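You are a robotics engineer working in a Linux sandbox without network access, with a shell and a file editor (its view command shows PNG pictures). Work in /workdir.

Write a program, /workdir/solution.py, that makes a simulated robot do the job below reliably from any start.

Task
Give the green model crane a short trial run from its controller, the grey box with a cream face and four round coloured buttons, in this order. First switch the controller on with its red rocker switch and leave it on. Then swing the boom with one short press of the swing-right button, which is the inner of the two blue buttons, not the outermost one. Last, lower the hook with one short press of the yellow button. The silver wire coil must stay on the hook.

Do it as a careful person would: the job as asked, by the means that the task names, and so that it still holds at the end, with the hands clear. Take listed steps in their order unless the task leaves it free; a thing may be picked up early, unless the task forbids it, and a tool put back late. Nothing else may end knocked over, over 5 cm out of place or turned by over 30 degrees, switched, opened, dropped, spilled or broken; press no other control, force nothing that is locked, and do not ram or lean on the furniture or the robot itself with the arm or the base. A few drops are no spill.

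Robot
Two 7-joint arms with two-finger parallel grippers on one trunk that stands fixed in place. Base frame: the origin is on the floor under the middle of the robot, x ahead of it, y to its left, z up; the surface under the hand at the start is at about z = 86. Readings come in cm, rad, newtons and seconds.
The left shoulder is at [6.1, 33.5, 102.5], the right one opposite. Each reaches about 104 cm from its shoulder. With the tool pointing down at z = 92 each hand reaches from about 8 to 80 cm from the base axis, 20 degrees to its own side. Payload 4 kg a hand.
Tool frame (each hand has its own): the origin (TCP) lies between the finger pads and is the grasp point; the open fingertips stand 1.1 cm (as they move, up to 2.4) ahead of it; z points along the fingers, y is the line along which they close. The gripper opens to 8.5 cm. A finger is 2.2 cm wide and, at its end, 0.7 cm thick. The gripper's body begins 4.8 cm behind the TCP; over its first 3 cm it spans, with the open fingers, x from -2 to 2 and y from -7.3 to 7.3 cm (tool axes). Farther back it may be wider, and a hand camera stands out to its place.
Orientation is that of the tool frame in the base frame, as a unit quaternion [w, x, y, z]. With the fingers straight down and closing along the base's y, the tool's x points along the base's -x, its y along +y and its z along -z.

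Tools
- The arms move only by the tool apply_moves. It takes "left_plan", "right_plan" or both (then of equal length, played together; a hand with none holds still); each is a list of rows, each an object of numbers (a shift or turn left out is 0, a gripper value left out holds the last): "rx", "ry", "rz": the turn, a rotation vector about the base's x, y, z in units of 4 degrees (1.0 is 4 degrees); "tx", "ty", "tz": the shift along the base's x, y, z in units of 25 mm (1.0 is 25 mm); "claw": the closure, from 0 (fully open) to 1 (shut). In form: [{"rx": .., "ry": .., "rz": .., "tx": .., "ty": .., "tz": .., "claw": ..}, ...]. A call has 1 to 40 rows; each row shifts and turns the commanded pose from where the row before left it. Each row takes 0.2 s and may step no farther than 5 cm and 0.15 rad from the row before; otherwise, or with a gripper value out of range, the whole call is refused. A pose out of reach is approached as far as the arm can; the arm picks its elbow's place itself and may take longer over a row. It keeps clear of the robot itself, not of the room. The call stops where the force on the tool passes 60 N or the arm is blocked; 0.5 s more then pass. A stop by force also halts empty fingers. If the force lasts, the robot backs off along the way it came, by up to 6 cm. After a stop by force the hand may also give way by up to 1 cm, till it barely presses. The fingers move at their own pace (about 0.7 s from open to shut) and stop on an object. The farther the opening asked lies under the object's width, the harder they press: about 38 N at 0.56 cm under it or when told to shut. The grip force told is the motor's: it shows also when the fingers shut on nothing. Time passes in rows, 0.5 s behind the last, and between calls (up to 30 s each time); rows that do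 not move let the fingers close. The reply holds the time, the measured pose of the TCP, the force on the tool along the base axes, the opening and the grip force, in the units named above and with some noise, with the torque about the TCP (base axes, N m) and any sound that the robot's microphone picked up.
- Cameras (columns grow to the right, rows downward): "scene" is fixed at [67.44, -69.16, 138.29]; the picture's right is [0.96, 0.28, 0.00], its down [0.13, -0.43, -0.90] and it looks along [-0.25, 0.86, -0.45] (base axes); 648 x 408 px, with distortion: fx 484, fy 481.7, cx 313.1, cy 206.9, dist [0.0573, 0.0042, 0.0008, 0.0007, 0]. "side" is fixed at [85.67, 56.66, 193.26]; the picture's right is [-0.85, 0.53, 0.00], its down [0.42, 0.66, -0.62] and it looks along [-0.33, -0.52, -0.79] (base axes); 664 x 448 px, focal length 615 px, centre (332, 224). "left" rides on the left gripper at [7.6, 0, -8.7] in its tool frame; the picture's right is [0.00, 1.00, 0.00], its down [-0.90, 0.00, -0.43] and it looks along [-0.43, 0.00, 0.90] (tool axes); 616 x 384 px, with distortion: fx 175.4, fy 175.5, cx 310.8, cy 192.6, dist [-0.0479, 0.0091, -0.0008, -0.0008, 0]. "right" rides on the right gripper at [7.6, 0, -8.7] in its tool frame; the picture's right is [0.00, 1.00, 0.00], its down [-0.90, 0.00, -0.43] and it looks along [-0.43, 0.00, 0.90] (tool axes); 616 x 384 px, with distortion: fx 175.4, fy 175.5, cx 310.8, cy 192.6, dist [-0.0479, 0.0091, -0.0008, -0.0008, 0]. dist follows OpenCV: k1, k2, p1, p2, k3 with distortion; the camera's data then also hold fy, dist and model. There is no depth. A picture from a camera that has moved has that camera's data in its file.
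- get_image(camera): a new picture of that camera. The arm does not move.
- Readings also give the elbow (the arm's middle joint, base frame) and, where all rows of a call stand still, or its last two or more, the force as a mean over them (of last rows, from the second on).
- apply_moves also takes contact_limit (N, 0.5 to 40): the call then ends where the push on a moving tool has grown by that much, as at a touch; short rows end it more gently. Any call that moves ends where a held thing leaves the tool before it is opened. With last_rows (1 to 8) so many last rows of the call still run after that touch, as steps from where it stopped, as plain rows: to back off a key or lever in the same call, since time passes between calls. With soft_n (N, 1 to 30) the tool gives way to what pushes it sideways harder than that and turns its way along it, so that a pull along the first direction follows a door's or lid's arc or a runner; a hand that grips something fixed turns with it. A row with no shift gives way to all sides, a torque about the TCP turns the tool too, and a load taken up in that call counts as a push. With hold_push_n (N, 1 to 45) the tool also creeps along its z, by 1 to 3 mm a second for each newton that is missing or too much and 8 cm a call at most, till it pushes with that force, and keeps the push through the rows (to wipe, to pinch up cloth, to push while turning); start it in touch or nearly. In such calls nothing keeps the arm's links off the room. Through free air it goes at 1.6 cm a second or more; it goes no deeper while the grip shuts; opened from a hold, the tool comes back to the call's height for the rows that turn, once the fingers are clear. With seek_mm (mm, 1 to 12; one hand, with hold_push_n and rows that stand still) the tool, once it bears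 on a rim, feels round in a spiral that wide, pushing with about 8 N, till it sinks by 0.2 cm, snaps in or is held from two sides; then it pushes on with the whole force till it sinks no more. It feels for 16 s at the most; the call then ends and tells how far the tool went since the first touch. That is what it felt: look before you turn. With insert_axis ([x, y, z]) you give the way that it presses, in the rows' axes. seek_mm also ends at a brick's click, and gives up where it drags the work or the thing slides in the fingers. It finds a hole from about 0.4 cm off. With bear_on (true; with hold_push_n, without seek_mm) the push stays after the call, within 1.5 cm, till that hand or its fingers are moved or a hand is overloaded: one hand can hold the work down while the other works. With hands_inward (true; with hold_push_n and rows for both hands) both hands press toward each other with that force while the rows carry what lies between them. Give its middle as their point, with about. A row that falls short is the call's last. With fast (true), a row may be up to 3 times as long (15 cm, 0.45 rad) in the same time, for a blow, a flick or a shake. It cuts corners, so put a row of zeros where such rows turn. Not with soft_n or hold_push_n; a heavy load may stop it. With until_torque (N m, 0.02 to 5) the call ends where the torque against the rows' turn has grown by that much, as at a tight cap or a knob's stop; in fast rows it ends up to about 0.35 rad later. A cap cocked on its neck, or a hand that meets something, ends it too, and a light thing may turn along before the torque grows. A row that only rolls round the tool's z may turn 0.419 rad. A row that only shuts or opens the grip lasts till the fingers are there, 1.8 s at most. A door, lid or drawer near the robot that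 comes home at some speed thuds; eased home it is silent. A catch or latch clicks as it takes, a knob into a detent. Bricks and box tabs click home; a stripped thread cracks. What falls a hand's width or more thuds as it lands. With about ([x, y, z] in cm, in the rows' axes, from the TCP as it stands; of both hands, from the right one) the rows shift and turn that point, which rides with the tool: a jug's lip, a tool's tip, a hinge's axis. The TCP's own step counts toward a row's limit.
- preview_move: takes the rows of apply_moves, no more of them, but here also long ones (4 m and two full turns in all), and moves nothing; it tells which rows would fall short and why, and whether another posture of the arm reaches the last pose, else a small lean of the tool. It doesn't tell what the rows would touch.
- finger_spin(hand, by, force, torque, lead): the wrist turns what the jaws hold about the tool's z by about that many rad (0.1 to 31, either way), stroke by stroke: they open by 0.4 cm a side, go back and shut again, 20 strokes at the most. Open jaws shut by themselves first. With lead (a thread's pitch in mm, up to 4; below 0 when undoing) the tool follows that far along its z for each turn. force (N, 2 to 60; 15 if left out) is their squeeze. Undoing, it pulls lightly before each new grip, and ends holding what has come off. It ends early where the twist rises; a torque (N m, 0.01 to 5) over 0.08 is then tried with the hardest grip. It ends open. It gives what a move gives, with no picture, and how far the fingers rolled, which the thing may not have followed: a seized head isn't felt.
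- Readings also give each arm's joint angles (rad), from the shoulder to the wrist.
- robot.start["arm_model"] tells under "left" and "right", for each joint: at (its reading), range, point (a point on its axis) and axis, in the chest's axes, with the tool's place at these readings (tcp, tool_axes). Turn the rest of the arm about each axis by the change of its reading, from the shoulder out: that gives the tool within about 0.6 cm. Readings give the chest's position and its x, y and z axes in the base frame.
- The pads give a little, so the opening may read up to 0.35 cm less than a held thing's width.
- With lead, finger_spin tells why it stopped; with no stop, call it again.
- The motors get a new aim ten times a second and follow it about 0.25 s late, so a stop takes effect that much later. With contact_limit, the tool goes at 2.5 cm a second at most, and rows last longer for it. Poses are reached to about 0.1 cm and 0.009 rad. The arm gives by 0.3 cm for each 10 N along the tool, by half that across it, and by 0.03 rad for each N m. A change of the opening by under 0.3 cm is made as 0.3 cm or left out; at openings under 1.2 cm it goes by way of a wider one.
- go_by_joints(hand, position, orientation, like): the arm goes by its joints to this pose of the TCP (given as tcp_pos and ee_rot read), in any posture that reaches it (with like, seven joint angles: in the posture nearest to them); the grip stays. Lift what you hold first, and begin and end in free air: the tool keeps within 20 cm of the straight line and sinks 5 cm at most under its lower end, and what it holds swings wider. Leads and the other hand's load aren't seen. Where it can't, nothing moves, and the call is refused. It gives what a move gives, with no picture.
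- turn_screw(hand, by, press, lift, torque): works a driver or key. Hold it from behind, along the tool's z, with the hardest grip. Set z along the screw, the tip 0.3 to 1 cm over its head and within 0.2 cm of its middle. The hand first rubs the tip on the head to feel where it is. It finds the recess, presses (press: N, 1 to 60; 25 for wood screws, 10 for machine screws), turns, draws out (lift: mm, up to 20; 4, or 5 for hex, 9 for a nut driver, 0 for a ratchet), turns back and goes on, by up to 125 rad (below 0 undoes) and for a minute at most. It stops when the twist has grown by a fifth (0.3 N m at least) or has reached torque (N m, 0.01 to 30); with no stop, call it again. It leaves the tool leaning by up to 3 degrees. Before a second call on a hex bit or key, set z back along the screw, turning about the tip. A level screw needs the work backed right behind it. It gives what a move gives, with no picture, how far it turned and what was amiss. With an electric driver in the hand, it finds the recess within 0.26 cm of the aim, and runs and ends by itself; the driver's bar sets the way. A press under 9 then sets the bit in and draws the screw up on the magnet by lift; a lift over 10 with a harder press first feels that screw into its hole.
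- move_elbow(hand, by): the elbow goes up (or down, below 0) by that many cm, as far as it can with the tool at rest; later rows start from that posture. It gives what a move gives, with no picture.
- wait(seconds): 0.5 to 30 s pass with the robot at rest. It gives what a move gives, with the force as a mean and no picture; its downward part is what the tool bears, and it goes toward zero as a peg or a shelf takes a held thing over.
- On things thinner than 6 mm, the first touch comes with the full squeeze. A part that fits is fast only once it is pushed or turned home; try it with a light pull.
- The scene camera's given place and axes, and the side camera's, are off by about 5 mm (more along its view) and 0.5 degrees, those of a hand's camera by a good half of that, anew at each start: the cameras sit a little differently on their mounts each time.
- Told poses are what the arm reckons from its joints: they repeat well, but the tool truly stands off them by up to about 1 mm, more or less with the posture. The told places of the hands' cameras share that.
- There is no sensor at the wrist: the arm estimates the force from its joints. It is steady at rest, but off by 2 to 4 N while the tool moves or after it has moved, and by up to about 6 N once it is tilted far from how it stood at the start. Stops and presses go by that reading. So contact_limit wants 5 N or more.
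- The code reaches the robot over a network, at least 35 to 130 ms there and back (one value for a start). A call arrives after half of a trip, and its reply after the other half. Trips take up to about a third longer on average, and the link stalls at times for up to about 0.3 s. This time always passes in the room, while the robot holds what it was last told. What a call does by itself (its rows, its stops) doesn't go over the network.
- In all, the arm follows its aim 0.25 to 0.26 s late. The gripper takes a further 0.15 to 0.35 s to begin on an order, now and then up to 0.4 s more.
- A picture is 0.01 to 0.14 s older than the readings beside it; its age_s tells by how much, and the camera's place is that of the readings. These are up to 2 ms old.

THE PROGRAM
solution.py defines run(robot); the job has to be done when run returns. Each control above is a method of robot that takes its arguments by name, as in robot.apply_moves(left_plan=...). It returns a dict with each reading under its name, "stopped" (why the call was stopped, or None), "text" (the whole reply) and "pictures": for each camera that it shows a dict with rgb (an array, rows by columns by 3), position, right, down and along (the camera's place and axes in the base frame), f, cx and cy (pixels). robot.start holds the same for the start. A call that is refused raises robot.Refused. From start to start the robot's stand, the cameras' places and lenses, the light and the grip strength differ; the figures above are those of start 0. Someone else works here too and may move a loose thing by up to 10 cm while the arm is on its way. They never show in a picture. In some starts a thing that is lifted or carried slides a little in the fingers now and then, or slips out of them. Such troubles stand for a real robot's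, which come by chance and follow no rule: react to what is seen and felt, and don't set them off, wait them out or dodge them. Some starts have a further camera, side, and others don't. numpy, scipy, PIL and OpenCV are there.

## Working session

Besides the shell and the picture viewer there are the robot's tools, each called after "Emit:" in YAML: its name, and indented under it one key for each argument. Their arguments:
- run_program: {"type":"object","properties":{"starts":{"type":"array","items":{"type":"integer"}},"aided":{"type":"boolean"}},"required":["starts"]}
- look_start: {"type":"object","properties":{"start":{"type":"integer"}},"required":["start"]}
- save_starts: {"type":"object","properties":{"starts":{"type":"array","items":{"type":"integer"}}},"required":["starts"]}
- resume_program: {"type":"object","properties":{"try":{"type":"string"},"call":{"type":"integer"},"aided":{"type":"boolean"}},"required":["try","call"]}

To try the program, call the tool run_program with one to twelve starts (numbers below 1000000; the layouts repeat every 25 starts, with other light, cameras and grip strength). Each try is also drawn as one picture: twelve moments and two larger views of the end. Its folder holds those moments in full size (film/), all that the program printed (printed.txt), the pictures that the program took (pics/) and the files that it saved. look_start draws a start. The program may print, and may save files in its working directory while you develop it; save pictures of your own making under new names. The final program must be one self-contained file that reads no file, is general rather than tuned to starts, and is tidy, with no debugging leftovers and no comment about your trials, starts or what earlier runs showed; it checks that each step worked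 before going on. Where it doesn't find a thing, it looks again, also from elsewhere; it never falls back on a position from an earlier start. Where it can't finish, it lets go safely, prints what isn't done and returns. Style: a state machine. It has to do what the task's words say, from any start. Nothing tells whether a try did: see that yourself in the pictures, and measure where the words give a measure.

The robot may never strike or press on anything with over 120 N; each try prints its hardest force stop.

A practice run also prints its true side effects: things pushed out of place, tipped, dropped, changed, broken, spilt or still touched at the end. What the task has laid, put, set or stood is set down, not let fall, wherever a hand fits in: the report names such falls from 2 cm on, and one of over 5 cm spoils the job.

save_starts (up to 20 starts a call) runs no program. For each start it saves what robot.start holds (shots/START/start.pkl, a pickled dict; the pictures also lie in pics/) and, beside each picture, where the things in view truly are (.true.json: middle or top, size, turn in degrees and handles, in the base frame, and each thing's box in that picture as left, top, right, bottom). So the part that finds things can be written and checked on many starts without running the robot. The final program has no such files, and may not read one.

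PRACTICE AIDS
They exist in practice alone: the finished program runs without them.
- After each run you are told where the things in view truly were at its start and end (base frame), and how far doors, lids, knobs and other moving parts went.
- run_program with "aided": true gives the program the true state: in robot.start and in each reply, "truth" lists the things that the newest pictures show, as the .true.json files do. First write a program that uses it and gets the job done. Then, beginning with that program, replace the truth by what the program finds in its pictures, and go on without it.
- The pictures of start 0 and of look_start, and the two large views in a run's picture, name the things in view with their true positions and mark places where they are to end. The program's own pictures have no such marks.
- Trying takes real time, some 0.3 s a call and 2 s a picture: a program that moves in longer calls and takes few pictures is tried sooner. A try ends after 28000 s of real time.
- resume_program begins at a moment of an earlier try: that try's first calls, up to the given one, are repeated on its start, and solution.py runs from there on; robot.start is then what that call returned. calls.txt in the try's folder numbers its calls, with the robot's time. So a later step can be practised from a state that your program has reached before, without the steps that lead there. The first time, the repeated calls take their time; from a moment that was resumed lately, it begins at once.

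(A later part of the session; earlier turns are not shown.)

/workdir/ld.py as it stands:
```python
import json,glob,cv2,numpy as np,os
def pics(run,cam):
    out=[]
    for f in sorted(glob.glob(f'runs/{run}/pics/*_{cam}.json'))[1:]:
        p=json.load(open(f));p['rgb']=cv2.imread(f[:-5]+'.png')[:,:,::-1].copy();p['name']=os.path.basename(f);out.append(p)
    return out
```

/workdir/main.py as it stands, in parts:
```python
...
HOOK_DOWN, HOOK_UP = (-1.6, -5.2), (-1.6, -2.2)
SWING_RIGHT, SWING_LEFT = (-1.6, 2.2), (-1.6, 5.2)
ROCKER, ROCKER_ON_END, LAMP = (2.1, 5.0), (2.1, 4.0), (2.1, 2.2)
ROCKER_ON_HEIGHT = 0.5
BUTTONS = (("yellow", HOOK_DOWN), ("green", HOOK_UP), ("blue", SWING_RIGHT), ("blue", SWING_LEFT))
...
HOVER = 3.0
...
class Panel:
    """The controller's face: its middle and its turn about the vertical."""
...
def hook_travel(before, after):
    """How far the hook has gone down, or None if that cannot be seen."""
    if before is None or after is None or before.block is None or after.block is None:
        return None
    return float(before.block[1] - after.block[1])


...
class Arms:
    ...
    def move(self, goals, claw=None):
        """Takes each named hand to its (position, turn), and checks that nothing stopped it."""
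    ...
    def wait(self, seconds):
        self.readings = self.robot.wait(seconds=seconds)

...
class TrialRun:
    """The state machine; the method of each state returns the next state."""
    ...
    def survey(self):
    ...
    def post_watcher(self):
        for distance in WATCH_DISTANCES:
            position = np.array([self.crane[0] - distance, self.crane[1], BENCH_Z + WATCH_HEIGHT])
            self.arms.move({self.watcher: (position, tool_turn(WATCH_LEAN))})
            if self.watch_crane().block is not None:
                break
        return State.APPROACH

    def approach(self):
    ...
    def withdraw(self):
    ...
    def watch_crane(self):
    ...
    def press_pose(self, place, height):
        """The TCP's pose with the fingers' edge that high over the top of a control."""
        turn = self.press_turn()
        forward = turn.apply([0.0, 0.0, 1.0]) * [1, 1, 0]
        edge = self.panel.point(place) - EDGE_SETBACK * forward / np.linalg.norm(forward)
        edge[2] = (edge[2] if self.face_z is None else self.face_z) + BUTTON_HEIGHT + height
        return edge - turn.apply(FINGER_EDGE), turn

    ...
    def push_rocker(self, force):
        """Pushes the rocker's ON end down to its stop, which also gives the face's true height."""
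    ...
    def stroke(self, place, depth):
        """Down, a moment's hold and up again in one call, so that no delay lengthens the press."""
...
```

Emit:
run_program:
  starts: [13,14,15,16,17,18,19,20]

```text
start 13: the program ran to its end; ended at 47 s after 36 calls; force stops 0; side effects: none; picture: runs/010_start13/film.png
truly, at the start (base frame, cm): crane power switch middle [62.9, 2.3, 90.3], turned to -12.0 degrees (shut -12.0, open 12.0); swing right button middle [59.2, -0.6, 90.3], slid to -0.0 (shut 0.0, open 0.3); hook down button middle [59.2, -8.0, 90.3], slid to -0.0 (shut 0.0, open 0.3); solder coil middle [67.3, -25.5, 91.7], turned -118.0 degrees; crane controller cord middle [56.7, 30.1, 87.0]; blue shop towel middle [42.3, 41.3, 86.1], its own corners [[31.6, 51.0, 86.2], [32.4, 31.2, 86.1], [52.3, 32.0, 86.1], [51.5, 51.7, 86.2]], 100% lying open; swing left button middle [59.2, 2.4, 90.3], slid to -0.0 (shut 0.0, open 0.3); practice circuit board middle [66.8, 17.0, 86.5], turned -90.0 degrees; hook up button middle [59.2, -5.0, 90.3], slid to -0.0 (shut 0.0, open 0.3); crane controller middle [60.8, -2.8, 88.0], turned -90.0 degrees; heat dial middle [75.9, 18.5, 92.9], turned to -60.0 degrees (shut -60.0, open 60.0); crane controller plug middle [60.3, 49.0, 90.3], turned -90.0 degrees; soldering station switch middle [75.9, 24.0, 92.5], turned to -12.0 degrees (shut -12.0, open 12.0); hoist line middle [67.3, -25.5, 96.3], slid to 0.0 (shut -4.4, open 6.9); speed dial middle [62.7, -7.5, 90.7], turned to -0.0 degrees (shut -60.0, open 60.0); crane hook middle [67.3, -25.5, 93.7], turned to -0.0 degrees (shut -100.0, open 100.0)
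truly, at the end (base frame, cm): crane power switch middle [62.9, 2.1, 90.3], turned to 12.0 degrees (shut -12.0, open 12.0); swing right button middle [59.2, -0.6, 90.3], slid to -0.0 (shut 0.0, open 0.3); hook down button middle [59.2, -8.0, 90.3], slid to -0.0 (shut 0.0, open 0.3); solder coil middle [69.8, -23.9, 90.6], turned -140.0 degrees; crane controller cord middle [56.7, 30.1, 87.0]; blue shop towel middle [42.3, 41.3, 86.1], its own corners [[31.6, 51.0, 86.2], [32.4, 31.2, 86.1], [52.3, 32.0, 86.1], [51.5, 51.7, 86.2]], 100% lying open; swing left button middle [59.2, 2.4, 90.3], slid to -0.0 (shut 0.0, open 0.3); practice circuit board middle [66.8, 17.0, 86.5], turned -90.0 degrees; hook up button middle [59.2, -5.0, 90.3], slid to -0.0 (shut 0.0, open 0.3); crane controller middle [60.8, -2.8, 88.0], turned -90.0 degrees; heat dial middle [75.9, 18.5, 92.9], turned to -60.0 degrees (shut -60.0, open 60.0); crane controller plug middle [60.3, 49.0, 90.3], turned -90.0 degrees; soldering station switch middle [75.9, 24.0, 92.5], turned to -12.0 degrees (shut -12.0, open 12.0); speed dial middle [62.7, -7.5, 90.7], turned to 0.0 degrees (shut -60.0, open 60.0); hoist line middle [69.8, -23.9, 98.8], slid to 0.37 (shut -1.5, open 2.4); hoist line middle [69.8, -23.9, 96.9], slid to 0.74 (shut -3.0, open 4.6)
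truly, parts that move: crane power switch turns from -12 (shut) to 12 (open) degrees: -12 at the start, -12 to 12 on the way, 12 at the end; swing right button slides from 0 (shut) to 3 (open) mm: -0 at the start, -0 to -0 on the way, -0 at the end; hook down button slides from 0 (shut) to 3 (open) mm: -0 at the start, -0 to -0 on the way, -0 at the end; swing left button slides from 0 (shut) to 3 (open) mm: -0 at the start, -0 to -0 on the way, -0 at the end; hook up button slides from 0 (shut) to 3 (open) mm: -0 at the start, -0 to -0 on the way, -0 at the end; heat dial turns from -60 (shut) to 60 (open) degrees: -60 at the start, -60 to -60 on the way, -60 at the end; soldering station switch turns from -12 (shut) to 12 (open) degrees: -12 at the start, -12 to -12 on the way, -12 at the end; hoist line slides from -44 (shut) to 69 (open) mm: 0 at the start, 0 to 11.2 on the way, 11.2 at the end
The boom moved by 1.2 cm in the picture.
The hook moved by 1.2 cm in the picture.
Coil: 2.0 cm2 seen under the hook.
Trial run done.

start 14: the program ran to its end; ended at 47 s after 36 calls; force stops 0; side effects: none; picture: runs/010_start14/film.png
truly, at the start (base frame, cm): crane power switch middle [67.9, 7.3, 90.3], turned to -12.0 degrees (shut -12.0, open 12.0); swing right button middle [64.2, 4.4, 90.3], slid to -0.0 (shut 0.0, open 0.3); hook down button middle [64.2, -3.0, 90.3], slid to -0.0 (shut 0.0, open 0.3); solder coil middle [72.3, -20.5, 91.7], turned -118.0 degrees; hook up button middle [64.2, 0.0, 90.3], slid to -0.0 (shut 0.0, open 0.3); speed dial middle [67.7, -2.5, 90.7], turned to -0.0 degrees (shut -60.0, open 60.0); control cable middle [66.7, -12.7, 86.3]; connector box middle [70.2, -20.9, 88.0], turned -85.0 degrees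; crane controller middle [65.8, 2.2, 88.0], turned -90.0 degrees; swing left button middle [64.2, 7.4, 90.3], slid to -0.0 (shut 0.0, open 0.3); driver board middle [72.2, -18.1, 87.0], turned -90.0 degrees; crane boom middle [77.0, -25.4, 95.2], turned to -0.0 degrees (shut 0.0, open 360.0); dark red supply wire middle [74.9, -20.7, 88.7]; servo lead middle [76.4, -20.3, 89.3]; model crane middle [76.4, -27.0, 89.8], turned -90.0 degrees; paper clip middle [75.2, -5.2, 86.0], turned -61.0 degrees
truly, at the end (base frame, cm): crane power switch middle [67.9, 7.1, 90.3], turned to 12.0 degrees (shut -12.0, open 12.0); swing right button middle [64.2, 4.4, 90.3], slid to -0.0 (shut 0.0, open 0.3); hook down button middle [64.2, -3.0, 90.3], slid to -0.0 (shut 0.0, open 0.3); solder coil middle [75.2, -18.7, 90.5], turned -143.0 degrees; hook up button middle [64.2, 0.0, 90.3], slid to -0.0 (shut 0.0, open 0.3); hoist line middle [75.2, -18.8, 98.7], slid to 0.41 (shut -1.5, open 2.4); speed dial middle [67.7, -2.5, 90.7], turned to -0.0 degrees (shut -60.0, open 60.0); control cable middle [66.7, -12.7, 86.3]; hoist line middle [75.2, -18.7, 96.9], slid to 0.82 (shut -3.0, open 4.6); hoist line middle [75.2, -18.7, 95.1], slid to 1.23 (shut -4.4, open 6.9); connector box middle [70.2, -20.9, 88.0], turned -85.0 degrees; crane controller middle [65.8, 2.2, 88.0], turned -90.0 degrees; crane hook middle [75.2, -18.7, 92.5], turned to -0.1 degrees (shut -100.0, open 100.0); swing left button middle [64.2, 7.4, 90.3], slid to -0.0 (shut 0.0, open 0.3); red wire middle [72.5, -18.1, 87.9]; driver board middle [72.2, -18.1, 87.0], turned -90.0 degrees
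truly, parts that move: crane power switch turns from -12 (shut) to 12 (open) degrees: -12 at the start, -12 to 12 on the way, 12 at the end; swing right button slides from 0 (shut) to 3 (open) mm: -0 at the start, -0 to -0 on the way, -0 at the end; hook down button slides from 0 (shut) to 3 (open) mm: -0 at the start, -0 to -0 on the way, -0 at the end; hook up button slides from 0 (shut) to 3 (open) mm: -0 at the start, -0 to -0 on the way, -0 at the end; speed dial turns from -60 (shut) to 60 (open) degrees: -0 at the start, -0 to -0 on the way, -0 at the end; swing left button slides from 0 (shut) to 3 (open) mm: -0 at the start, -0 to -0 on the way, -0 at the end; crane boom turns from 0 (shut) to 360 (open) degrees: -0 at the start, -25.2 to -0 on the way, -25.2 at the end; slewing gear turns from 0 (shut) to 360 (open) degrees: -0 at the start, -0 to -0 on the way, -0 at the end
The boom moved by 1.4 cm in the picture.
The hook moved by 1.3 cm in the picture.
Coil: 1.5 cm2 seen under the hook.
Trial run done.

start 15: the program ran to its end; ended at 49 s after 36 calls; force stops 0; side effects: none; picture: runs/010_start15/film.png
truly, at the start (base frame, cm): crane power switch middle [67.9, 2.3, 90.3], turned to -12.0 degrees (shut -12.0, open 12.0); swing right button middle [64.2, -0.6, 90.3], slid to -0.0 (shut 0.0, open 0.3); hook down button middle [64.2, -8.0, 90.3], slid to -0.0 (shut 0.0, open 0.3); solder coil middle [72.3, -25.5, 91.7], turned -118.0 degrees; crane controller cord middle [61.7, 30.1, 87.0]; blue shop towel middle [47.3, 41.3, 86.1], its own corners [[36.6, 51.0, 86.2], [37.4, 31.2, 86.1], [57.3, 32.0, 86.1], [56.5, 51.7, 86.2]], 100% lying open; hook up button middle [64.2, -5.0, 90.3], slid to -0.0 (shut 0.0, open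 0.3); speed dial middle [67.7, -7.5, 90.7], turned to -0.0 degrees (shut -60.0, open 60.0); control cable middle [66.7, -17.7, 86.3]; swing left button middle [64.2, 2.4, 90.3], slid to -0.0 (shut 0.0, open 0.3); crane controller middle [65.8, -2.8, 88.0], turned -90.0 degrees; connector box middle [70.2, -25.9, 88.0], turned -85.0 degrees; driver board middle [72.2, -23.1, 87.0], turned -90.0 degrees; practice circuit board middle [71.8, 17.0, 86.5], turned -90.0 degrees; crane boom middle [77.0, -30.4, 95.2], turned to -0.0 degrees (shut 0.0, open 360.0); dark red supply wire middle [74.9, -25.6, 88.7]
truly, at the end (base frame, cm): crane power switch middle [67.9, 2.1, 90.3], turned to 12.0 degrees (shut -12.0, open 12.0); swing right button middle [64.2, -0.6, 90.3], slid to -0.0 (shut 0.0, open 0.3); hook down button middle [64.2, -8.0, 90.3], slid to -0.0 (shut 0.0, open 0.3); solder coil middle [74.7, -23.9, 90.6], turned -139.0 degrees; crane controller cord middle [61.7, 30.1, 87.0]; blue shop towel middle [47.3, 41.3, 86.1], its own corners [[36.6, 51.0, 86.2], [37.4, 31.2, 86.1], [57.3, 32.0, 86.1], [56.5, 51.7, 86.2]], 100% lying open; hook up button middle [64.2, -5.0, 90.3], slid to -0.0 (shut 0.0, open 0.3); speed dial middle [67.7, -7.5, 90.7], turned to -0.0 degrees (shut -60.0, open 60.0); hoist line middle [74.7, -23.9, 98.8], slid to 0.37 (shut -1.5, open 2.4); control cable middle [66.7, -17.7, 86.3]; swing left button middle [64.2, 2.4, 90.3], slid to -0.0 (shut 0.0, open 0.3); hoist line middle [74.7, -23.9, 96.9], slid to 0.74 (shut -3.0, open 4.6); hoist line middle [74.7, -23.9, 95.2], slid to 1.11 (shut -4.4, open 6.9); crane controller middle [65.8, -2.8, 88.0], turned -90.0 degrees; connector box middle [70.2, -25.9, 88.0], turned -85.0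 degrees; crane hook middle [74.7, -23.9, 92.6], turned to -0.1 degrees (shut -100.0, open 100.0)
truly, parts that move: crane power switch turns from -12 (shut) to 12 (open) degrees: -12 at the start, -12 to 12 on the way, 12 at the end; swing right button slides from 0 (shut) to 3 (open) mm: -0 at the start, -0 to -0 on the way, -0 at the end; hook down button slides from 0 (shut) to 3 (open) mm: -0 at the start, -0 to -0 on the way, -0 at the end; hook up button slides from 0 (shut) to 3 (open) mm: -0 at the start, -0 to -0 on the way, -0 at the end; speed dial turns from -60 (shut) to 60 (open) degrees: -0 at the start, -0 to -0 on the way, -0 at the end; swing left button slides from 0 (shut) to 3 (open) mm: -0 at the start, -0 to -0 on the way, -0 at the end; crane boom turns from 0 (shut) to 360 (open) degrees: -0 at the start, -21.4 to -0 on the way, -21.4 at the end; slewing gear turns from 0 (shut) to 360 (open) degrees: -0 at the start, -0 to -0 on the way, -0 at the end
The boom moved by 1.2 cm in the picture.
The hook moved by 1.3 cm in the picture.
Coil: 2.1 cm2 seen under the hook.
Trial run done.

start 16: the program ran to its end; ended at 49 s after 36 calls; force stops 0; side effects: none; picture: runs/010_start16/film.png
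truly, at the start (base frame, cm): crane power switch middle [62.9, 2.3, 90.3], turned to -12.0 degrees (shut -12.0, open 12.0); swing right button middle [59.2, -0.6, 90.3], slid to -0.0 (shut 0.0, open 0.3); hook down button middle [59.2, -8.0, 90.3], slid to -0.0 (shut 0.0, open 0.3); solder coil middle [67.3, -25.5, 91.7], turned -118.0 degrees; hook up button middle [59.2, -5.0, 90.3], slid to -0.0 (shut 0.0, open 0.3); speed dial middle [62.7, -7.5, 90.7], turned to -0.0 degrees (shut -60.0, open 60.0); swing left button middle [59.2, 2.4, 90.3], slid to -0.0 (shut 0.0, open 0.3); crane controller middle [60.8, -2.8, 88.0], turned -90.0 degrees; control cable middle [61.7, -17.7, 86.3]; crane hook middle [67.3, -25.5, 93.7], turned to -0.0 degrees (shut -100.0, open 100.0); crane controller cord middle [56.7, 30.1, 87.0]; blue shop towel middle [42.3, 41.3, 86.1], its own corners [[31.6, 51.0, 86.2], [32.4, 31.2, 86.1], [52.3, 32.0, 86.1], [51.5, 51.7, 86.2]], 100% lying open; connector box middle [65.2, -25.9, 88.0], turned -85.0 degrees
truly, at the end (base frame, cm): crane power switch middle [62.9, 2.1, 90.3], turned to 12.0 degrees (shut -12.0, open 12.0); swing right button middle [59.2, -0.6, 90.3], slid to -0.0 (shut 0.0, open 0.3); hook down button middle [59.2, -8.0, 90.3], slid to -0.0 (shut 0.0, open 0.3); solder coil middle [70.0, -23.8, 90.6], turned -142.0 degrees; hook up button middle [59.2, -5.0, 90.3], slid to -0.0 (shut 0.0, open 0.3); speed dial middle [62.7, -7.5, 90.7], turned to 0.0 degrees (shut -60.0, open 60.0); hoist line middle [70.0, -23.8, 98.8], slid to 0.36 (shut -1.5, open 2.4); swing left button middle [59.2, 2.4, 90.3], slid to -0.0 (shut 0.0, open 0.3); crane controller middle [60.8, -2.8, 88.0], turned -90.0 degrees; control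 cable middle [61.7, -17.7, 86.3]; hoist line middle [70.0, -23.8, 96.9], slid to 0.73 (shut -3.0, open 4.6); hoist line middle [70.0, -23.8, 95.2], slid to 1.09 (shut -4.4, open 6.9); crane controller cord middle [56.7, 30.1, 87.0]; blue shop towel middle [42.3, 41.3, 86.1], its own corners [[31.6, 51.0, 86.2], [32.4, 31.2, 86.1], [52.3, 32.0, 86.1], [51.5, 51.7, 86.2]], 100% lying open; connector box middle [65.2, -25.9, 88.0], turned -85.0 degrees
truly, parts that move: crane power switch turns from -12 (shut) to 12 (open) degrees: -12 at the start, -12 to 12 on the way, 12 at the end; swing right button slides from 0 (shut) to 3 (open) mm: -0 at the start, -0 to -0 on the way, -0 at the end; hook down button slides from 0 (shut) to 3 (open) mm: -0 at the start, -0 to -0 on the way, -0 at the end; hook up button slides from 0 (shut) to 3 (open) mm: -0 at the start, -0 to -0 on the way, -0 at the end; speed dial turns from -60 (shut) to 60 (open) degrees: -0 at the start, -0 to -0 on the way, 0 at the end; swing left button slides from 0 (shut) to 3 (open) mm: -0 at the start, -0 to -0 on the way, -0 at the end; crane hook turns from -100 (shut) to 100 (open) degrees: -0 at the start, -0.1 to -0 on the way, -0.1 at the end; crane boom turns from 0 (shut) to 360 (open) degrees: -0 at the start, -23.9 to -0 on the way, -23.9 at the end
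The boom moved by 1.3 cm in the picture.
The hook moved by 1.2 cm in the picture.
Coil: 1.9 cm2 seen under the hook.
Trial run done.

start 17: the program ran to its end; ended at 48 s after 36 calls; force stops 0; side effects: none; picture: runs/010_start17/film.png
truly, at the start (base frame, cm): crane power switch middle [67.9, 7.3, 90.3], turned to -12.0 degrees (shut -12.0, open 12.0); swing right button middle [64.2, 4.4, 90.3], slid to -0.0 (shut 0.0, open 0.3); hook down button middle [64.2, -3.0, 90.3], slid to -0.0 (shut 0.0, open 0.3); solder coil middle [72.3, -20.5, 91.7], turned -118.0 degrees; crane hook middle [72.3, -20.5, 93.7], turned to -0.0 degrees (shut -100.0, open 100.0); hook up button middle [64.2, 0.0, 90.3], slid to -0.0 (shut 0.0, open 0.3); control cable middle [66.7, -12.7, 86.3]; speed dial middle [67.7, -2.5, 90.7], turned to -0.0 degrees (shut -60.0, open 60.0); connector box middle [70.2, -20.9, 88.0], turned -85.0 degrees; crane boom middle [77.0, -25.4, 95.2], turned to -0.0 degrees (shut 0.0, open 360.0); driver board middle [72.2, -18.1, 87.0], turned -90.0 degrees; crane controller middle [65.8, 2.2, 88.0], turned -90.0 degrees; swing left button middle [64.2, 7.4, 90.3], slid to -0.0 (shut 0.0, open 0.3); dark red supply wire middle [74.9, -20.7, 88.7]; servo lead middle [76.4, -20.3, 89.3]; model crane middle [76.4, -27.0, 89.8], turned -90.0 degrees
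truly, at the end (base frame, cm): crane power switch middle [67.9, 7.1, 90.3], turned to 12.0 degrees (shut -12.0, open 12.0); swing right button middle [64.2, 4.4, 90.3], slid to -0.0 (shut 0.0, open 0.3); hook down button middle [64.2, -3.0, 90.3], slid to -0.0 (shut 0.0, open 0.3); solder coil middle [75.0, -18.8, 90.6], turned -142.0 degrees; hoist line middle [75.0, -18.8, 98.8], slid to 0.38 (shut -1.5, open 2.4); hoist line middle [75.0, -18.8, 96.9], slid to 0.76 (shut -3.0, open 4.6); hook up button middle [64.2, 0.0, 90.3], slid to -0.0 (shut 0.0, open 0.3); control cable middle [66.7, -12.7, 86.3]; hoist line middle [75.0, -18.8, 95.2], slid to 1.14 (shut -4.4, open 6.9); speed dial middle [67.7, -2.5, 90.7], turned to 0.0 degrees (shut -60.0, open 60.0); connector box middle [70.2, -20.9, 88.0], turned -85.0 degrees; crane hook middle [75.0, -18.8, 92.6], turned to -0.1 degrees (shut -100.0, open 100.0); red wire middle [72.5, -18.1, 87.9]; crane boom middle [77.3, -25.2, 95.2], turned to -23.8 degrees (shut 0.0, open 360.0); driver board middle [72.2, -18.1, 87.0], turned -90.0 degrees; crane controller middle [65.8, 2.2, 88.0], turned -90.0 degrees
truly, parts that move: crane power switch turns from -12 (shut) to 12 (open) degrees: -12 at the start, -12 to 12 on the way, 12 at the end; swing right button slides from 0 (shut) to 3 (open) mm: -0 at the start, -0 to -0 on the way, -0 at the end; hook down button slides from 0 (shut) to 3 (open) mm: -0 at the start, -0 to -0 on the way, -0 at the end; crane hook turns from -100 (shut) to 100 (open) degrees: -0 at the start, -0.1 to -0 on the way, -0.1 at the end; hook up button slides from 0 (shut) to 3 (open) mm: -0 at the start, -0 to -0 on the way, -0 at the end; speed dial turns from -60 (shut) to 60 (open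) degrees: -0 at the start, -0 to -0 on the way, 0 at the end; crane boom turns from 0 (shut) to 360 (open) degrees: -0 at the start, -23.8 to -0 on the way, -23.8 at the end; swing left button slides from 0 (shut) to 3 (open) mm: -0 at the start, -0 to -0 on the way, -0 at the end
The boom moved by 1.3 cm in the picture.
The hook moved by 1.3 cm in the picture.
Coil: 1.8 cm2 seen under the hook.
Trial run done.

start 18: the program ran to its end; ended at 54 s after 36 calls; force stops 0; side effects: none; picture: runs/010_start18/film.png
truly, at the start (base frame, cm): crane power switch middle [67.9, 2.3, 90.3], turned to -12.0 degrees (shut -12.0, open 12.0); swing right button middle [64.2, -0.6, 90.3], slid to -0.0 (shut 0.0, open 0.3); hook down button middle [64.2, -8.0, 90.3], slid to -0.0 (shut 0.0, open 0.3); solder coil middle [72.3, -25.5, 91.7], turned -118.0 degrees; hoist line middle [72.3, -25.5, 96.3], slid to 0.0 (shut -4.4, open 6.9); hook up button middle [64.2, -5.0, 90.3], slid to -0.0 (shut 0.0, open 0.3); crane hook middle [72.3, -25.5, 93.7], turned to -0.0 degrees (shut -100.0, open 100.0); control cable middle [66.7, -17.7, 86.3]; speed dial middle [67.7, -7.5, 90.7], turned to -0.0 degrees (shut -60.0, open 60.0); connector box middle [70.2, -25.9, 88.0], turned -85.0 degrees; crane controller middle [65.8, -2.8, 88.0], turned -90.0 degrees; swing left button middle [64.2, 2.4, 90.3], slid to -0.0 (shut 0.0, open 0.3); driver board middle [72.2, -23.1, 87.0], turned -90.0 degrees; crane boom middle [77.0, -30.4, 95.2], turned to -0.0 degrees (shut 0.0, open 360.0); dark red supply wire middle [74.9, -25.6, 88.7]; blue shop towel middle [47.3, 41.3, 86.1], its own corners [[36.6, 51.0, 86.2], [37.4, 31.2, 86.1], [57.3, 32.0, 86.1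], [56.5, 51.7, 86.2]], 100% lying open
truly, at the end (base frame, cm): crane power switch middle [67.9, 2.1, 90.3], turned to 12.0 degrees (shut -12.0, open 12.0); swing right button middle [64.2, -0.6, 90.3], slid to -0.0 (shut 0.0, open 0.3); hook down button middle [64.2, -8.0, 90.3], slid to -0.0 (shut 0.0, open 0.3); solder coil middle [74.7, -23.9, 90.6], turned -139.0 degrees; hook up button middle [64.2, -5.0, 90.3], slid to -0.0 (shut 0.0, open 0.3); hoist line middle [74.7, -23.9, 98.8], slid to 0.38 (shut -1.5, open 2.4); control cable middle [66.7, -17.7, 86.3]; hoist line middle [74.7, -23.9, 96.9], slid to 0.77 (shut -3.0, open 4.6); speed dial middle [67.7, -7.5, 90.7], turned to 0.0 degrees (shut -60.0, open 60.0); hoist line middle [74.7, -23.9, 95.2], slid to 1.15 (shut -4.4, open 6.9); connector box middle [70.2, -25.9, 88.0], turned -85.0 degrees; crane hook middle [74.7, -23.9, 92.6], turned to -0.1 degrees (shut -100.0, open 100.0); crane controller middle [65.8, -2.8, 88.0], turned -90.0 degrees; red wire middle [72.5, -23.1, 87.9]; swing left button middle [64.2, 2.4, 90.3], slid to -0.0 (shut 0.0, open 0.3); driver board middle [72.2, -23.1, 87.0], turned -90.0 degrees
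truly, parts that move: crane power switch turns from -12 (shut) to 12 (open) degrees: -12 at the start, -12 to 12 on the way, 12 at the end; swing right button slides from 0 (shut) to 3 (open) mm: -0 at the start, -0 to -0 on the way, -0 at the end; hook down button slides from 0 (shut) to 3 (open) mm: -0 at the start, -0 to -0 on the way, -0 at the end; hoist line slides from -44 (shut) to 69 (open) mm: 0 at the start, 0 to 11.5 on the way, 11.5 at the end; hook up button slides from 0 (shut) to 3 (open) mm: -0 at the start, -0 to -0 on the way, -0 at the end; crane hook turns from -100 (shut) to 100 (open) degrees: -0 at the start, -0.1 to -0 on the way, -0.1 at the end; speed dial turns from -60 (shut) to 60 (open) degrees: -0 at the start, -0 to -0 on the way, 0 at the end; swing left button slides from 0 (shut) to 3 (open) mm: -0 at the start, -0 to -0 on the way, -0 at the end
The boom moved by 1.2 cm in the picture.
The hook moved by 1.3 cm in the picture.
Coil: 2.1 cm2 seen under the hook.
Trial run done.

start 19: the program ran to its end; ended at 50 s after 36 calls; force stops 0; side effects: none; picture: runs/010_start19/film.png
truly, at the start (base frame, cm): crane power switch middle [67.9, 7.3, 90.3], turned to -12.0 degrees (shut -12.0, open 12.0); swing right button middle [64.2, 4.4, 90.3], slid to -0.0 (shut 0.0, open 0.3); hook down button middle [64.2, -3.0, 90.3], slid to -0.0 (shut 0.0, open 0.3); solder coil middle [72.3, -20.5, 91.7], turned -118.0 degrees; hoist line middle [72.3, -20.5, 96.3], slid to 0.0 (shut -4.4, open 6.9); crane hook middle [72.3, -20.5, 93.7], turned to -0.0 degrees (shut -100.0, open 100.0); hook up button middle [64.2, 0.0, 90.3], slid to -0.0 (shut 0.0, open 0.3); control cable middle [66.7, -12.7, 86.3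]; speed dial middle [67.7, -2.5, 90.7], turned to -0.0 degrees (shut -60.0, open 60.0); connector box middle [70.2, -20.9, 88.0], turned -85.0 degrees; crane controller middle [65.8, 2.2, 88.0], turned -90.0 degrees; crane boom middle [77.0, -25.4, 95.2], turned to -0.0 degrees (shut 0.0, open 360.0); driver board middle [72.2, -18.1, 87.0], turned -90.0 degrees; swing left button middle [64.2, 7.4, 90.3], slid to -0.0 (shut 0.0, open 0.3); dark red supply wire middle [74.9, -20.7, 88.7]; servo lead middle [76.4, -20.3, 89.3]
truly, at the end (base frame, cm): crane power switch middle [67.9, 7.1, 90.3], turned to 12.0 degrees (shut -12.0, open 12.0); swing right button middle [64.2, 4.4, 90.3], slid to -0.0 (shut 0.0, open 0.3); hook down button middle [64.2, -3.0, 90.3], slid to -0.0 (shut 0.0, open 0.3); solder coil middle [75.1, -18.8, 90.6], turned -142.0 degrees; hoist line middle [75.1, -18.8, 98.8], slid to 0.36 (shut -1.5, open 2.4); hook up button middle [64.2, 0.0, 90.3], slid to -0.0 (shut 0.0, open 0.3); hoist line middle [75.1, -18.8, 97.0], slid to 0.72 (shut -3.0, open 4.6); control cable middle [66.7, -12.7, 86.3]; speed dial middle [67.7, -2.5, 90.7], turned to 0.0 degrees (shut -60.0, open 60.0); hoist line middle [75.1, -18.8, 95.2], slid to 1.08 (shut -4.4, open 6.9); connector box middle [70.2, -20.9, 88.0], turned -85.0 degrees; crane hook middle [75.1, -18.8, 92.6], turned to -0.1 degrees (shut -100.0, open 100.0); red wire middle [72.5, -18.1, 87.9]; crane controller middle [65.8, 2.2, 88.0], turned -90.0 degrees; crane boom middle [77.3, -25.2, 95.2], turned to -24.4 degrees (shut 0.0, open 360.0); driver board middle [72.2, -18.1, 87.0], turned -90.0 degrees
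truly, parts that move: crane power switch turns from -12 (shut) to 12 (open) degrees: -12 at the start, -12 to 12 on the way, 12 at the end; swing right button slides from 0 (shut) to 3 (open) mm: -0 at the start, -0 to -0 on the way, -0 at the end; hook down button slides from 0 (shut) to 3 (open) mm: -0 at the start, -0 to -0 on the way, -0 at the end; hoist line slides from -44 (shut) to 69 (open) mm: 0 at the start, 0 to 10.8 on the way, 10.8 at the end; crane hook turns from -100 (shut) to 100 (open) degrees: -0 at the start, -0.1 to -0 on the way, -0.1 at the end; hook up button slides from 0 (shut) to 3 (open) mm: -0 at the start, -0 to -0 on the way, -0 at the end; speed dial turns from -60 (shut) to 60 (open) degrees: -0 at the start, -0 to -0 on the way, 0 at the end; crane boom turns from 0 (shut) to 360 (open) degrees: -0 at the start, -24.4 to -0 on the way, -24.4 at the end
The boom moved by 1.3 cm in the picture.
The hook moved by 1.2 cm in the picture.
Coil: 1.6 cm2 seen under the hook.
Trial run done.

start 20: the program ran to its end; ended at 48 s after 36 calls; force stops 0; side effects: none; picture: runs/010_start20/film.png
truly, at the start (base frame, cm): crane power switch middle [67.9, 2.3, 90.3], turned to -12.0 degrees (shut -12.0, open 12.0); swing right button middle [64.2, -0.6, 90.3], slid to -0.0 (shut 0.0, open 0.3); hook down button middle [64.2, -8.0, 90.3], slid to -0.0 (shut 0.0, open 0.3); solder coil middle [72.3, -25.5, 91.7], turned -118.0 degrees; hook up button middle [64.2, -5.0, 90.3], slid to -0.0 (shut 0.0, open 0.3); swing left button middle [64.2, 2.4, 90.3], slid to -0.0 (shut 0.0, open 0.3); speed dial middle [67.7, -7.5, 90.7], turned to -0.0 degrees (shut -60.0, open 60.0)
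truly, at the end (base frame, cm): crane power switch middle [67.9, 2.1, 90.3], turned to 12.0 degrees (shut -12.0, open 12.0); swing right button middle [64.2, -0.6, 90.3], slid to -0.0 (shut 0.0, open 0.3); hook down button middle [64.2, -8.0, 90.3], slid to -0.0 (shut 0.0, open 0.3); solder coil middle [75.2, -23.7, 90.5], turned -144.0 degrees; hook up button middle [64.2, -5.0, 90.3], slid to -0.0 (shut 0.0, open 0.3); swing left button middle [64.2, 2.4, 90.3], slid to -0.0 (shut 0.0, open 0.3); speed dial middle [67.7, -7.5, 90.7], turned to -0.0 degrees (shut -60.0, open 60.0)
truly, parts that move: crane power switch turns from -12 (shut) to 12 (open) degrees: -12 at the start, -12 to 12 on the way, 12 at the end; swing right button slides from 0 (shut) to 3 (open) mm: -0 at the start, -0 to -0 on the way, -0 at the end; hook down button slides from 0 (shut) to 3 (open) mm: -0 at the start, -0 to -0 on the way, -0 at the end; hook up button slides from 0 (shut) to 3 (open) mm: -0 at the start, -0 to -0 on the way, -0 at the end; swing left button slides from 0 (shut) to 3 (open) mm: -0 at the start, -0 to -0 on the way, -0 at the end; speed dial turns from -60 (shut) to 60 (open) degrees: -0 at the start, -0 to -0 on the way, -0 at the end; hoist line slides from -44 (shut) to 69 (open) mm: 0 at the start, 0 to 12.4 on the way, 12.4 at the end; crane hook turns from -100 (shut) to 100 (open) degrees: -0 at the start, -0.1 to -0 on the way, -0.1 at the end
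The boom moved by 1.3 cm in the picture.
The hook moved by 1.2 cm in the picture.
Coil: 1.7 cm2 seen under the hook.
Trial run done.
```

View /workdir/runs/010_start18/film.png

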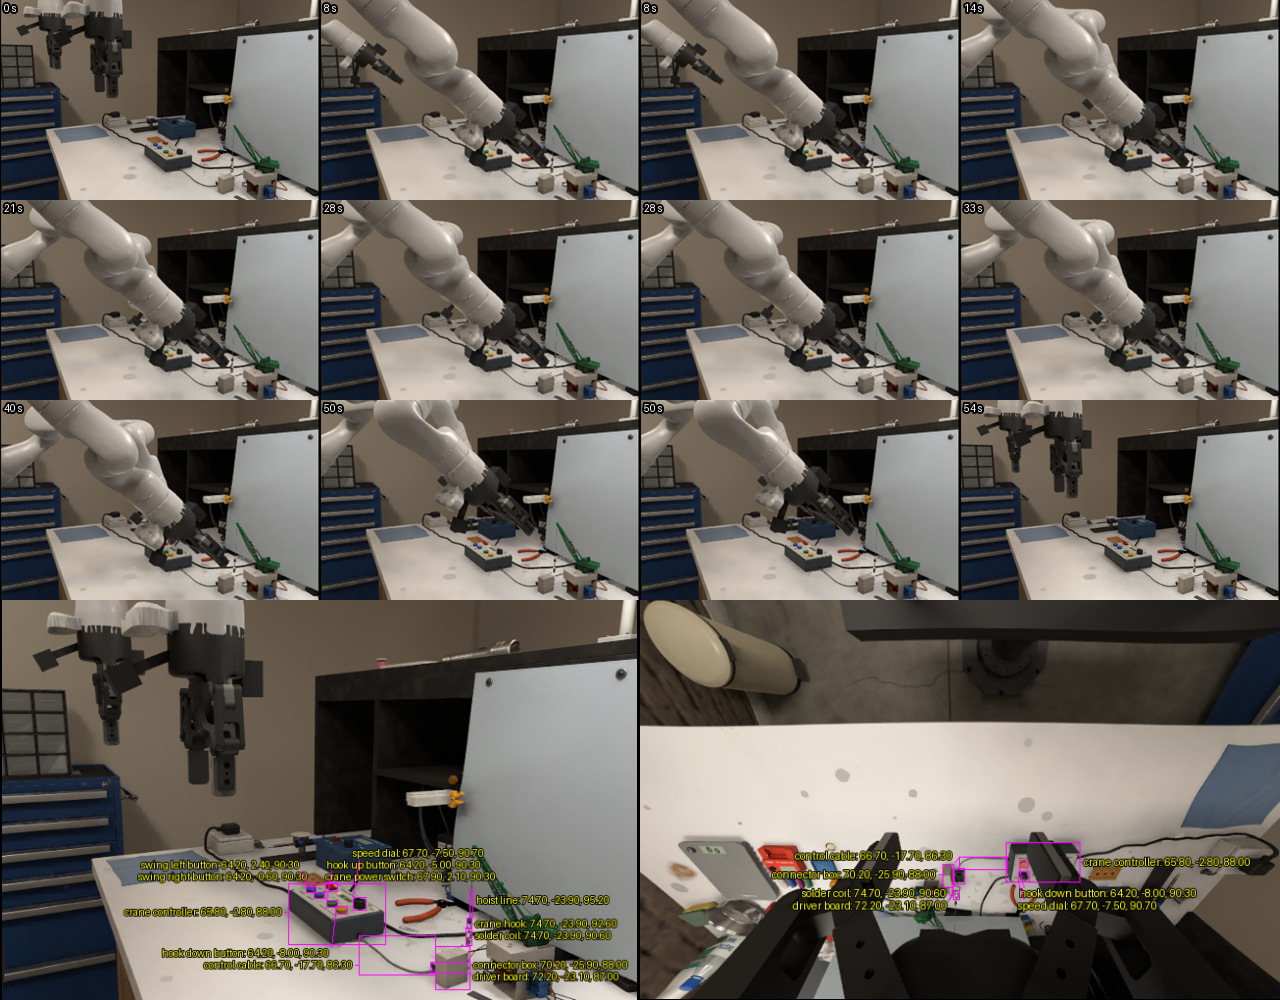

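```bash
cd /workdir && python3 ev.py 010; cat runs/010_start18/calls.txt | cut -c1-200
```

```text
13 +++++-+ [ 0.6  -0.21] 0.02 err [-0.28  0.2  -0.19] moved [-0.01 -0.03] lamp [0.18 0.26 1.17 1.19] boom 1.15 0.09 hook 1.25 -0.1 coil 1.96
14 -++++-+ [-0.38 -0.72] 0.07 err [-0.6  -0.01  0.3 ] moved [ 0.01 -0.02] lamp [0.27 0.29 1.19 1.29] boom 1.37 0.07 hook 1.32 -0.02 coil 1.52
15 ++++--+ [-0.09  0.04] 0.04 err [ 0.27  0.09 -0.55] moved [0.01 0.  ] lamp [0.47 0.34 1.22 1.22] boom 1.21 0.02 hook 1.29 -0.01 coil 2.06
16 +++++-+ [-0.15 -0.07] 0.02 err [-0.11 -0.12 -0.22] moved [0.01 0.01] lamp [0.24 0.22 1.24 1.24] boom 1.26 0.08 hook 1.17 -0.01 coil 1.85
17 +++++-+ [-0.17 -0.22] 0.09 err [-0.05  0.1  -0.17] moved [0.   0.02] lamp [0.44 0.24 1.27 1.28] boom 1.3 0.01 hook 1.29 -0.06 coil 1.82
18 +++++-+ [-0.46 -0.09] 0.05 err [-0.15  0.02 -0.27] moved [0.03 0.02] lamp [0.45 0.36 1.28 1.27] boom 1.22 0.01 hook 1.3 0.0 coil 2.05
19 +++++-+ [-0.2   0.11] 0.09 err [-0.19 -0.07 -0.18] moved [-0.01  0.03] lamp [0.28 0.28 1.18 1.15] boom 1.28 0.01 hook 1.15 0.02 coil 1.58
20 +++++-+ [-0.22 -0.38] 0.04 err [-0.52  0.06  0.06] moved [-0.  0.] lamp [0.26 0.3  1.23 1.26] boom 1.26 0.02 hook 1.22 -0.01 coil 1.65
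1 2.9 s apply_moves
2 3.0 s get_image
3 3.2 s get_image
4 7.9 s apply_moves
5 8.0 s get_image
6 8.1 s preview_move
7 8.2 s preview_move
8 8.3 s preview_move
9 11.4 s apply_moves
10 11.4 s get_image
11 14.4 s apply_moves
12 14.6 s get_image
13 16.4 s apply_moves
14 16.5 s get_image
15 20.6 s apply_moves
16 21.6 s apply_moves
17 22.8 s apply_moves
18 22.9 s get_image
19 23.2 s get_image
20 24.7 s apply_moves
21 24.8 s get_image
22 27.6 s apply_moves
23 31.3 s wait
24 31.4 s get_image
25 31.5 s get_image
26 33.1 s apply_moves
27 33.3 s get_image
28 36.1 s apply_moves
29 39.7 s wait
30 39.8 s get_image
31 41.6 s apply_moves
32 41.7 s get_image
33 42.0 s get_image
34 44.1 s apply_moves
35 50.4 s apply_moves
36 54.2 s apply_moves
```

```bash
cd /workdir && cp main.py solution.py && cat >> solution.py <<'E'


def run(robot):
    t = TrialRun(robot)
    th = {x["name"]: x for x in robot.start["truth"]} if isinstance(robot.start["truth"], list) else robot.start["truth"]
    c = np.array(th["crane controller"]["centre"]); true = np.array([c[0], c[1], 90.0])
    t.survey(); t.post_watcher(); t.approach()
    def state(name):
        r = robot.get_image(camera="scene")
        d = {x["name"]: x for x in r["truth"]}
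        return d.get(name, {}).get("now"), d["crane controller"]["centre"][:2]
    def setp(bx, by):
        t.panel = Panel(true + [bx, by, 0], 0.0)
    def hover(place):
        t.arms.move({t.presser: t.press_pose(place, HOVER)})
    for bx, by in ((-0.6,0),(-0.9,0),(-1.2,0),(0.6,0),(0.9,0),(1.2,0),(0,0.5),(0,-0.5),(0,0.8),(0,0)):
        t.face_z = None
        setp(bx, by); hover(ROCKER_ON_END); t.push_rocker(8.0)
        on = state("crane power switch")
        print("rocker", bx, by, on, "face", t.face_z)
        if (bx, by) != (0, 0) and on[0] and on[0] > 0:
            t.face_z = None
            setp(0, 2.0); hover(ROCKER_ON_END); t.push_rocker(8.0)
    fz = t.face_z
    k = 0
    for bx, by in ((-0.6,0),(-0.9,0),(-1.2,0),(-1.5,0),(0.6,0),(0.9,0),(1.2,0),(0,0.6),(0,-0.6),(0,1.0)):
        place = (HOOK_DOWN, HOOK_UP)[k % 2]; k += 1
        setp(bx, by); hover(place); b = t.watch_crane()
        cl = t.stroke(place, 0.8); t.arms.wait(1.0)
        print("button", bx, by, cl, hook_travel(b, t.watch_crane()), state("x")[1])
    t.withdraw()
E
```

```text
(no output)
```

Emit:
run_program:
  starts: [3]
  aided: true

```text
start 3: the program ran to its end; ended at 184 s after 136 calls; force stops 0; side effects: key up was pressed out of turn; picture: runs/011_start3/film.png
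truly, at the start (base frame, cm): crane power switch middle [67.9, 2.3, 90.3], turned to -12.0 degrees (shut -12.0, open 12.0); swing right button middle [64.2, -0.6, 90.3], slid to -0.0 (shut 0.0, open 0.3); hook down button middle [64.2, -8.0, 90.3], slid to -0.0 (shut 0.0, open 0.3); solder coil middle [72.3, -25.5, 91.7], turned -118.0 degrees; swing left button middle [64.2, 2.4, 90.3], slid to -0.0 (shut 0.0, open 0.3); crane controller cord middle [61.7, 30.1, 87.0]; hook up button middle [64.2, -5.0, 90.3], slid to -0.0 (shut 0.0, open 0.3); blue shop towel middle [47.3, 41.3, 86.1], its own corners [[36.6, 51.0, 86.2], [37.4, 31.2, 86.1], [57.3, 32.0, 86.1], [56.5, 51.7, 86.2]], 100% lying open; crane controller middle [65.8, -2.8, 88.0], turned -90.0 degrees; practice circuit board middle [71.8, 17.0, 86.5], turned -90.0 degrees; speed dial middle [67.7, -7.5, 90.7], turned to -0.0 degrees (shut -60.0, open 60.0); heat dial middle [80.9, 18.5, 92.9], turned to -60.0 degrees (shut -60.0, open 60.0); soldering station switch middle [80.9, 24.0, 92.5], turned to -12.0 degrees (shut -12.0, open 12.0)
truly, at the end (base frame, cm): crane power switch middle [67.8, 2.2, 90.3], turned to 12.0 degrees (shut -12.0, open 12.0); swing right button middle [64.2, -0.6, 90.3], slid to -0.0 (shut 0.0, open 0.3); hook down button middle [64.2, -8.0, 90.3], slid to -0.0 (shut 0.0, open 0.3); solder coil middle [72.3, -25.5, 92.7], turned -110.0 degrees; swing left button middle [64.1, 2.4, 90.3], slid to -0.0 (shut 0.0, open 0.3); crane controller cord middle [61.7, 30.2, 87.0]; hook up button middle [64.2, -5.0, 90.3], slid to -0.0 (shut 0.0, open 0.3); blue shop towel middle [47.3, 41.3, 86.1], its own corners [[36.6, 51.0, 86.2], [37.4, 31.2, 86.1], [57.3, 32.0, 86.1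], [56.5, 51.7, 86.2]], 100% lying open; crane controller middle [65.8, -2.8, 88.0], turned -90.0 degrees; practice circuit board middle [71.8, 17.0, 86.5], turned -90.0 degrees; speed dial middle [67.7, -7.5, 90.7], turned to -1.5 degrees (shut -60.0, open 60.0); heat dial middle [80.9, 18.5, 92.9], turned to -60.0 degrees (shut -60.0, open 60.0); hoist line middle [72.3, -25.5, 100.5], turned to 0.1 degrees (shut -80.0, open 80.0); soldering station switch middle [80.9, 24.0, 92.5], turned to -12.0 degrees (shut -12.0, open 12.0); hoist line middle [72.3, -25.5, 99.5], slid to -0.32 (shut -1.5, open 2.4); hoist line middle [72.3, -25.5, 98.3], slid to -0.65 (shut -3.0, open 4.6)
truly, parts that move: crane power switch turns from -12 (shut) to 12 (open) degrees: -12 at the start, -12 to 12 on the way, 12 at the end; swing right button slides from 0 (shut) to 3 (open) mm: -0 at the start, -0 to -0 on the way, -0 at the end; hook down button slides from 0 (shut) to 3 (open) mm: -0 at the start, -0 to -0 on the way, -0 at the end; swing left button slides from 0 (shut) to 3 (open) mm: -0 at the start, -0 to -0 on the way, -0 at the end; hook up button slides from 0 (shut) to 3 (open) mm: -0 at the start, -0 to -0 on the way, -0 at the end; speed dial turns from -60 (shut) to 60 (open) degrees: -0 at the start, -1.5 to -0 on the way, -1.5 at the end; heat dial turns from -60 (shut) to 60 (open) degrees: -60 at the start, -60 to -60 on the way, -60 at the end; soldering station switch turns from -12 (shut) to 12 (open) degrees: -12 at the start, -12 to -12 on the way, -12 at the end
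rocker -0.6 0 (12.0, [65.8, -2.8]) face 89.8779053181457
rocker -0.9 0 (12.0, [65.8, -2.8]) face 89.72718493960596
rocker -1.2 0 (12.0, [65.8, -2.8]) face 89.648383071698
rocker 0.6 0 (12.0, [65.8, -2.8]) face 90.05752158649207
rocker 0.9 0 (12.0, [65.8, -2.8]) face 90.00753448853885
rocker 1.2 0 (-12.0, [65.8, -2.8]) face 89.53636722256768
rocker 0 0.5 (11.9, [65.8, -2.8]) face 90.15752158649208
rocker 0 -0.5 (-11.9, [65.8, -2.8]) face 89.52711798684655
rocker 0 0.8 (12.0, [65.8, -2.8]) face 90.1875467679969
rocker 0 0 (12.0, [65.8, -2.8]) face 90.02925988233811
button -0.6 0 True 1.3501283697047466 [65.8, -2.8]
button -0.9 0 True -1.2699248120300708 [65.8, -2.8]
button -1.2 0 True 1.190024479804157 [65.8, -2.8]
button -1.5 0 True -1.1208333333333287 [65.8, -2.8]
button 0.6 0 True 1.4164934164934104 [65.8, -2.8]
button 0.9 0 True -1.45106837606837 [65.8, -2.8]
button 1.2 0 False -0.011268556005398445 [65.8, -2.8]
button 0 0.6 True -1.3970945945945898 [65.8, -2.8]
button 0 -0.6 True 1.3777777777777738 [65.8, -2.8]
button 0 1.0 True -1.4257381258023059 [65.8, -2.8]
```

```bash
cd /workdir && sed -i 's/(2.1, 5.0), (2.1, 4.0), (2.1, 2.2)/(2.1, 5.0), (2.1, 4.3), (2.1, 2.2)/; s/^ROCKER_ON_HEIGHT = 0.5$/ROCKER_ON_HEIGHT = 0.58/' main.py && grep -n "^ROCKER" main.py && cp main.py solution.py && cat >> solution.py <<'E'


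def run(robot):
    t = TrialRun(robot)
    def wrap(name, shifts):
        f = getattr(t, name)
        def g():
            k = int(t.true_y > 0) if hasattr(t, "true_y") else int(t.panel.middle[1] > 0)
            if not hasattr(t, "true_y"): t.true_y = t.panel.middle[1]
            s = shifts[k]
            t.panel = Panel(t.panel.middle + [s[0], s[1], 0], t.panel.yaw + np.radians(s[2]))
            r = f()
            print(name, s, "->", t.panel.middle.round(2), round(np.degrees(t.panel.yaw), 1), "t", t.arms.readings["t"], "lean", t.lean)
            return r
        setattr(t, name, g)
    wrap("approach", [(-7, 7, 0), (7, -7, 0)])
    wrap("switch_on", [(-10, 0, 0), (0, -10, 15)])
    wrap("swing_boom", [(0, 10, 0), (9, 0, 0)])
    wrap("lower_hook", [(7, -4, -15), (-7, -7, 0)])
    t.run()
E
```

```text
26:ROCKER, ROCKER_ON_END, LAMP = (2.1, 5.0), (2.1, 4.3), (2.1, 2.2)
27:ROCKER_ON_HEIGHT = 0.58
40:ROCKER_FORCES = (8.0, 11.0, 14.0)
```

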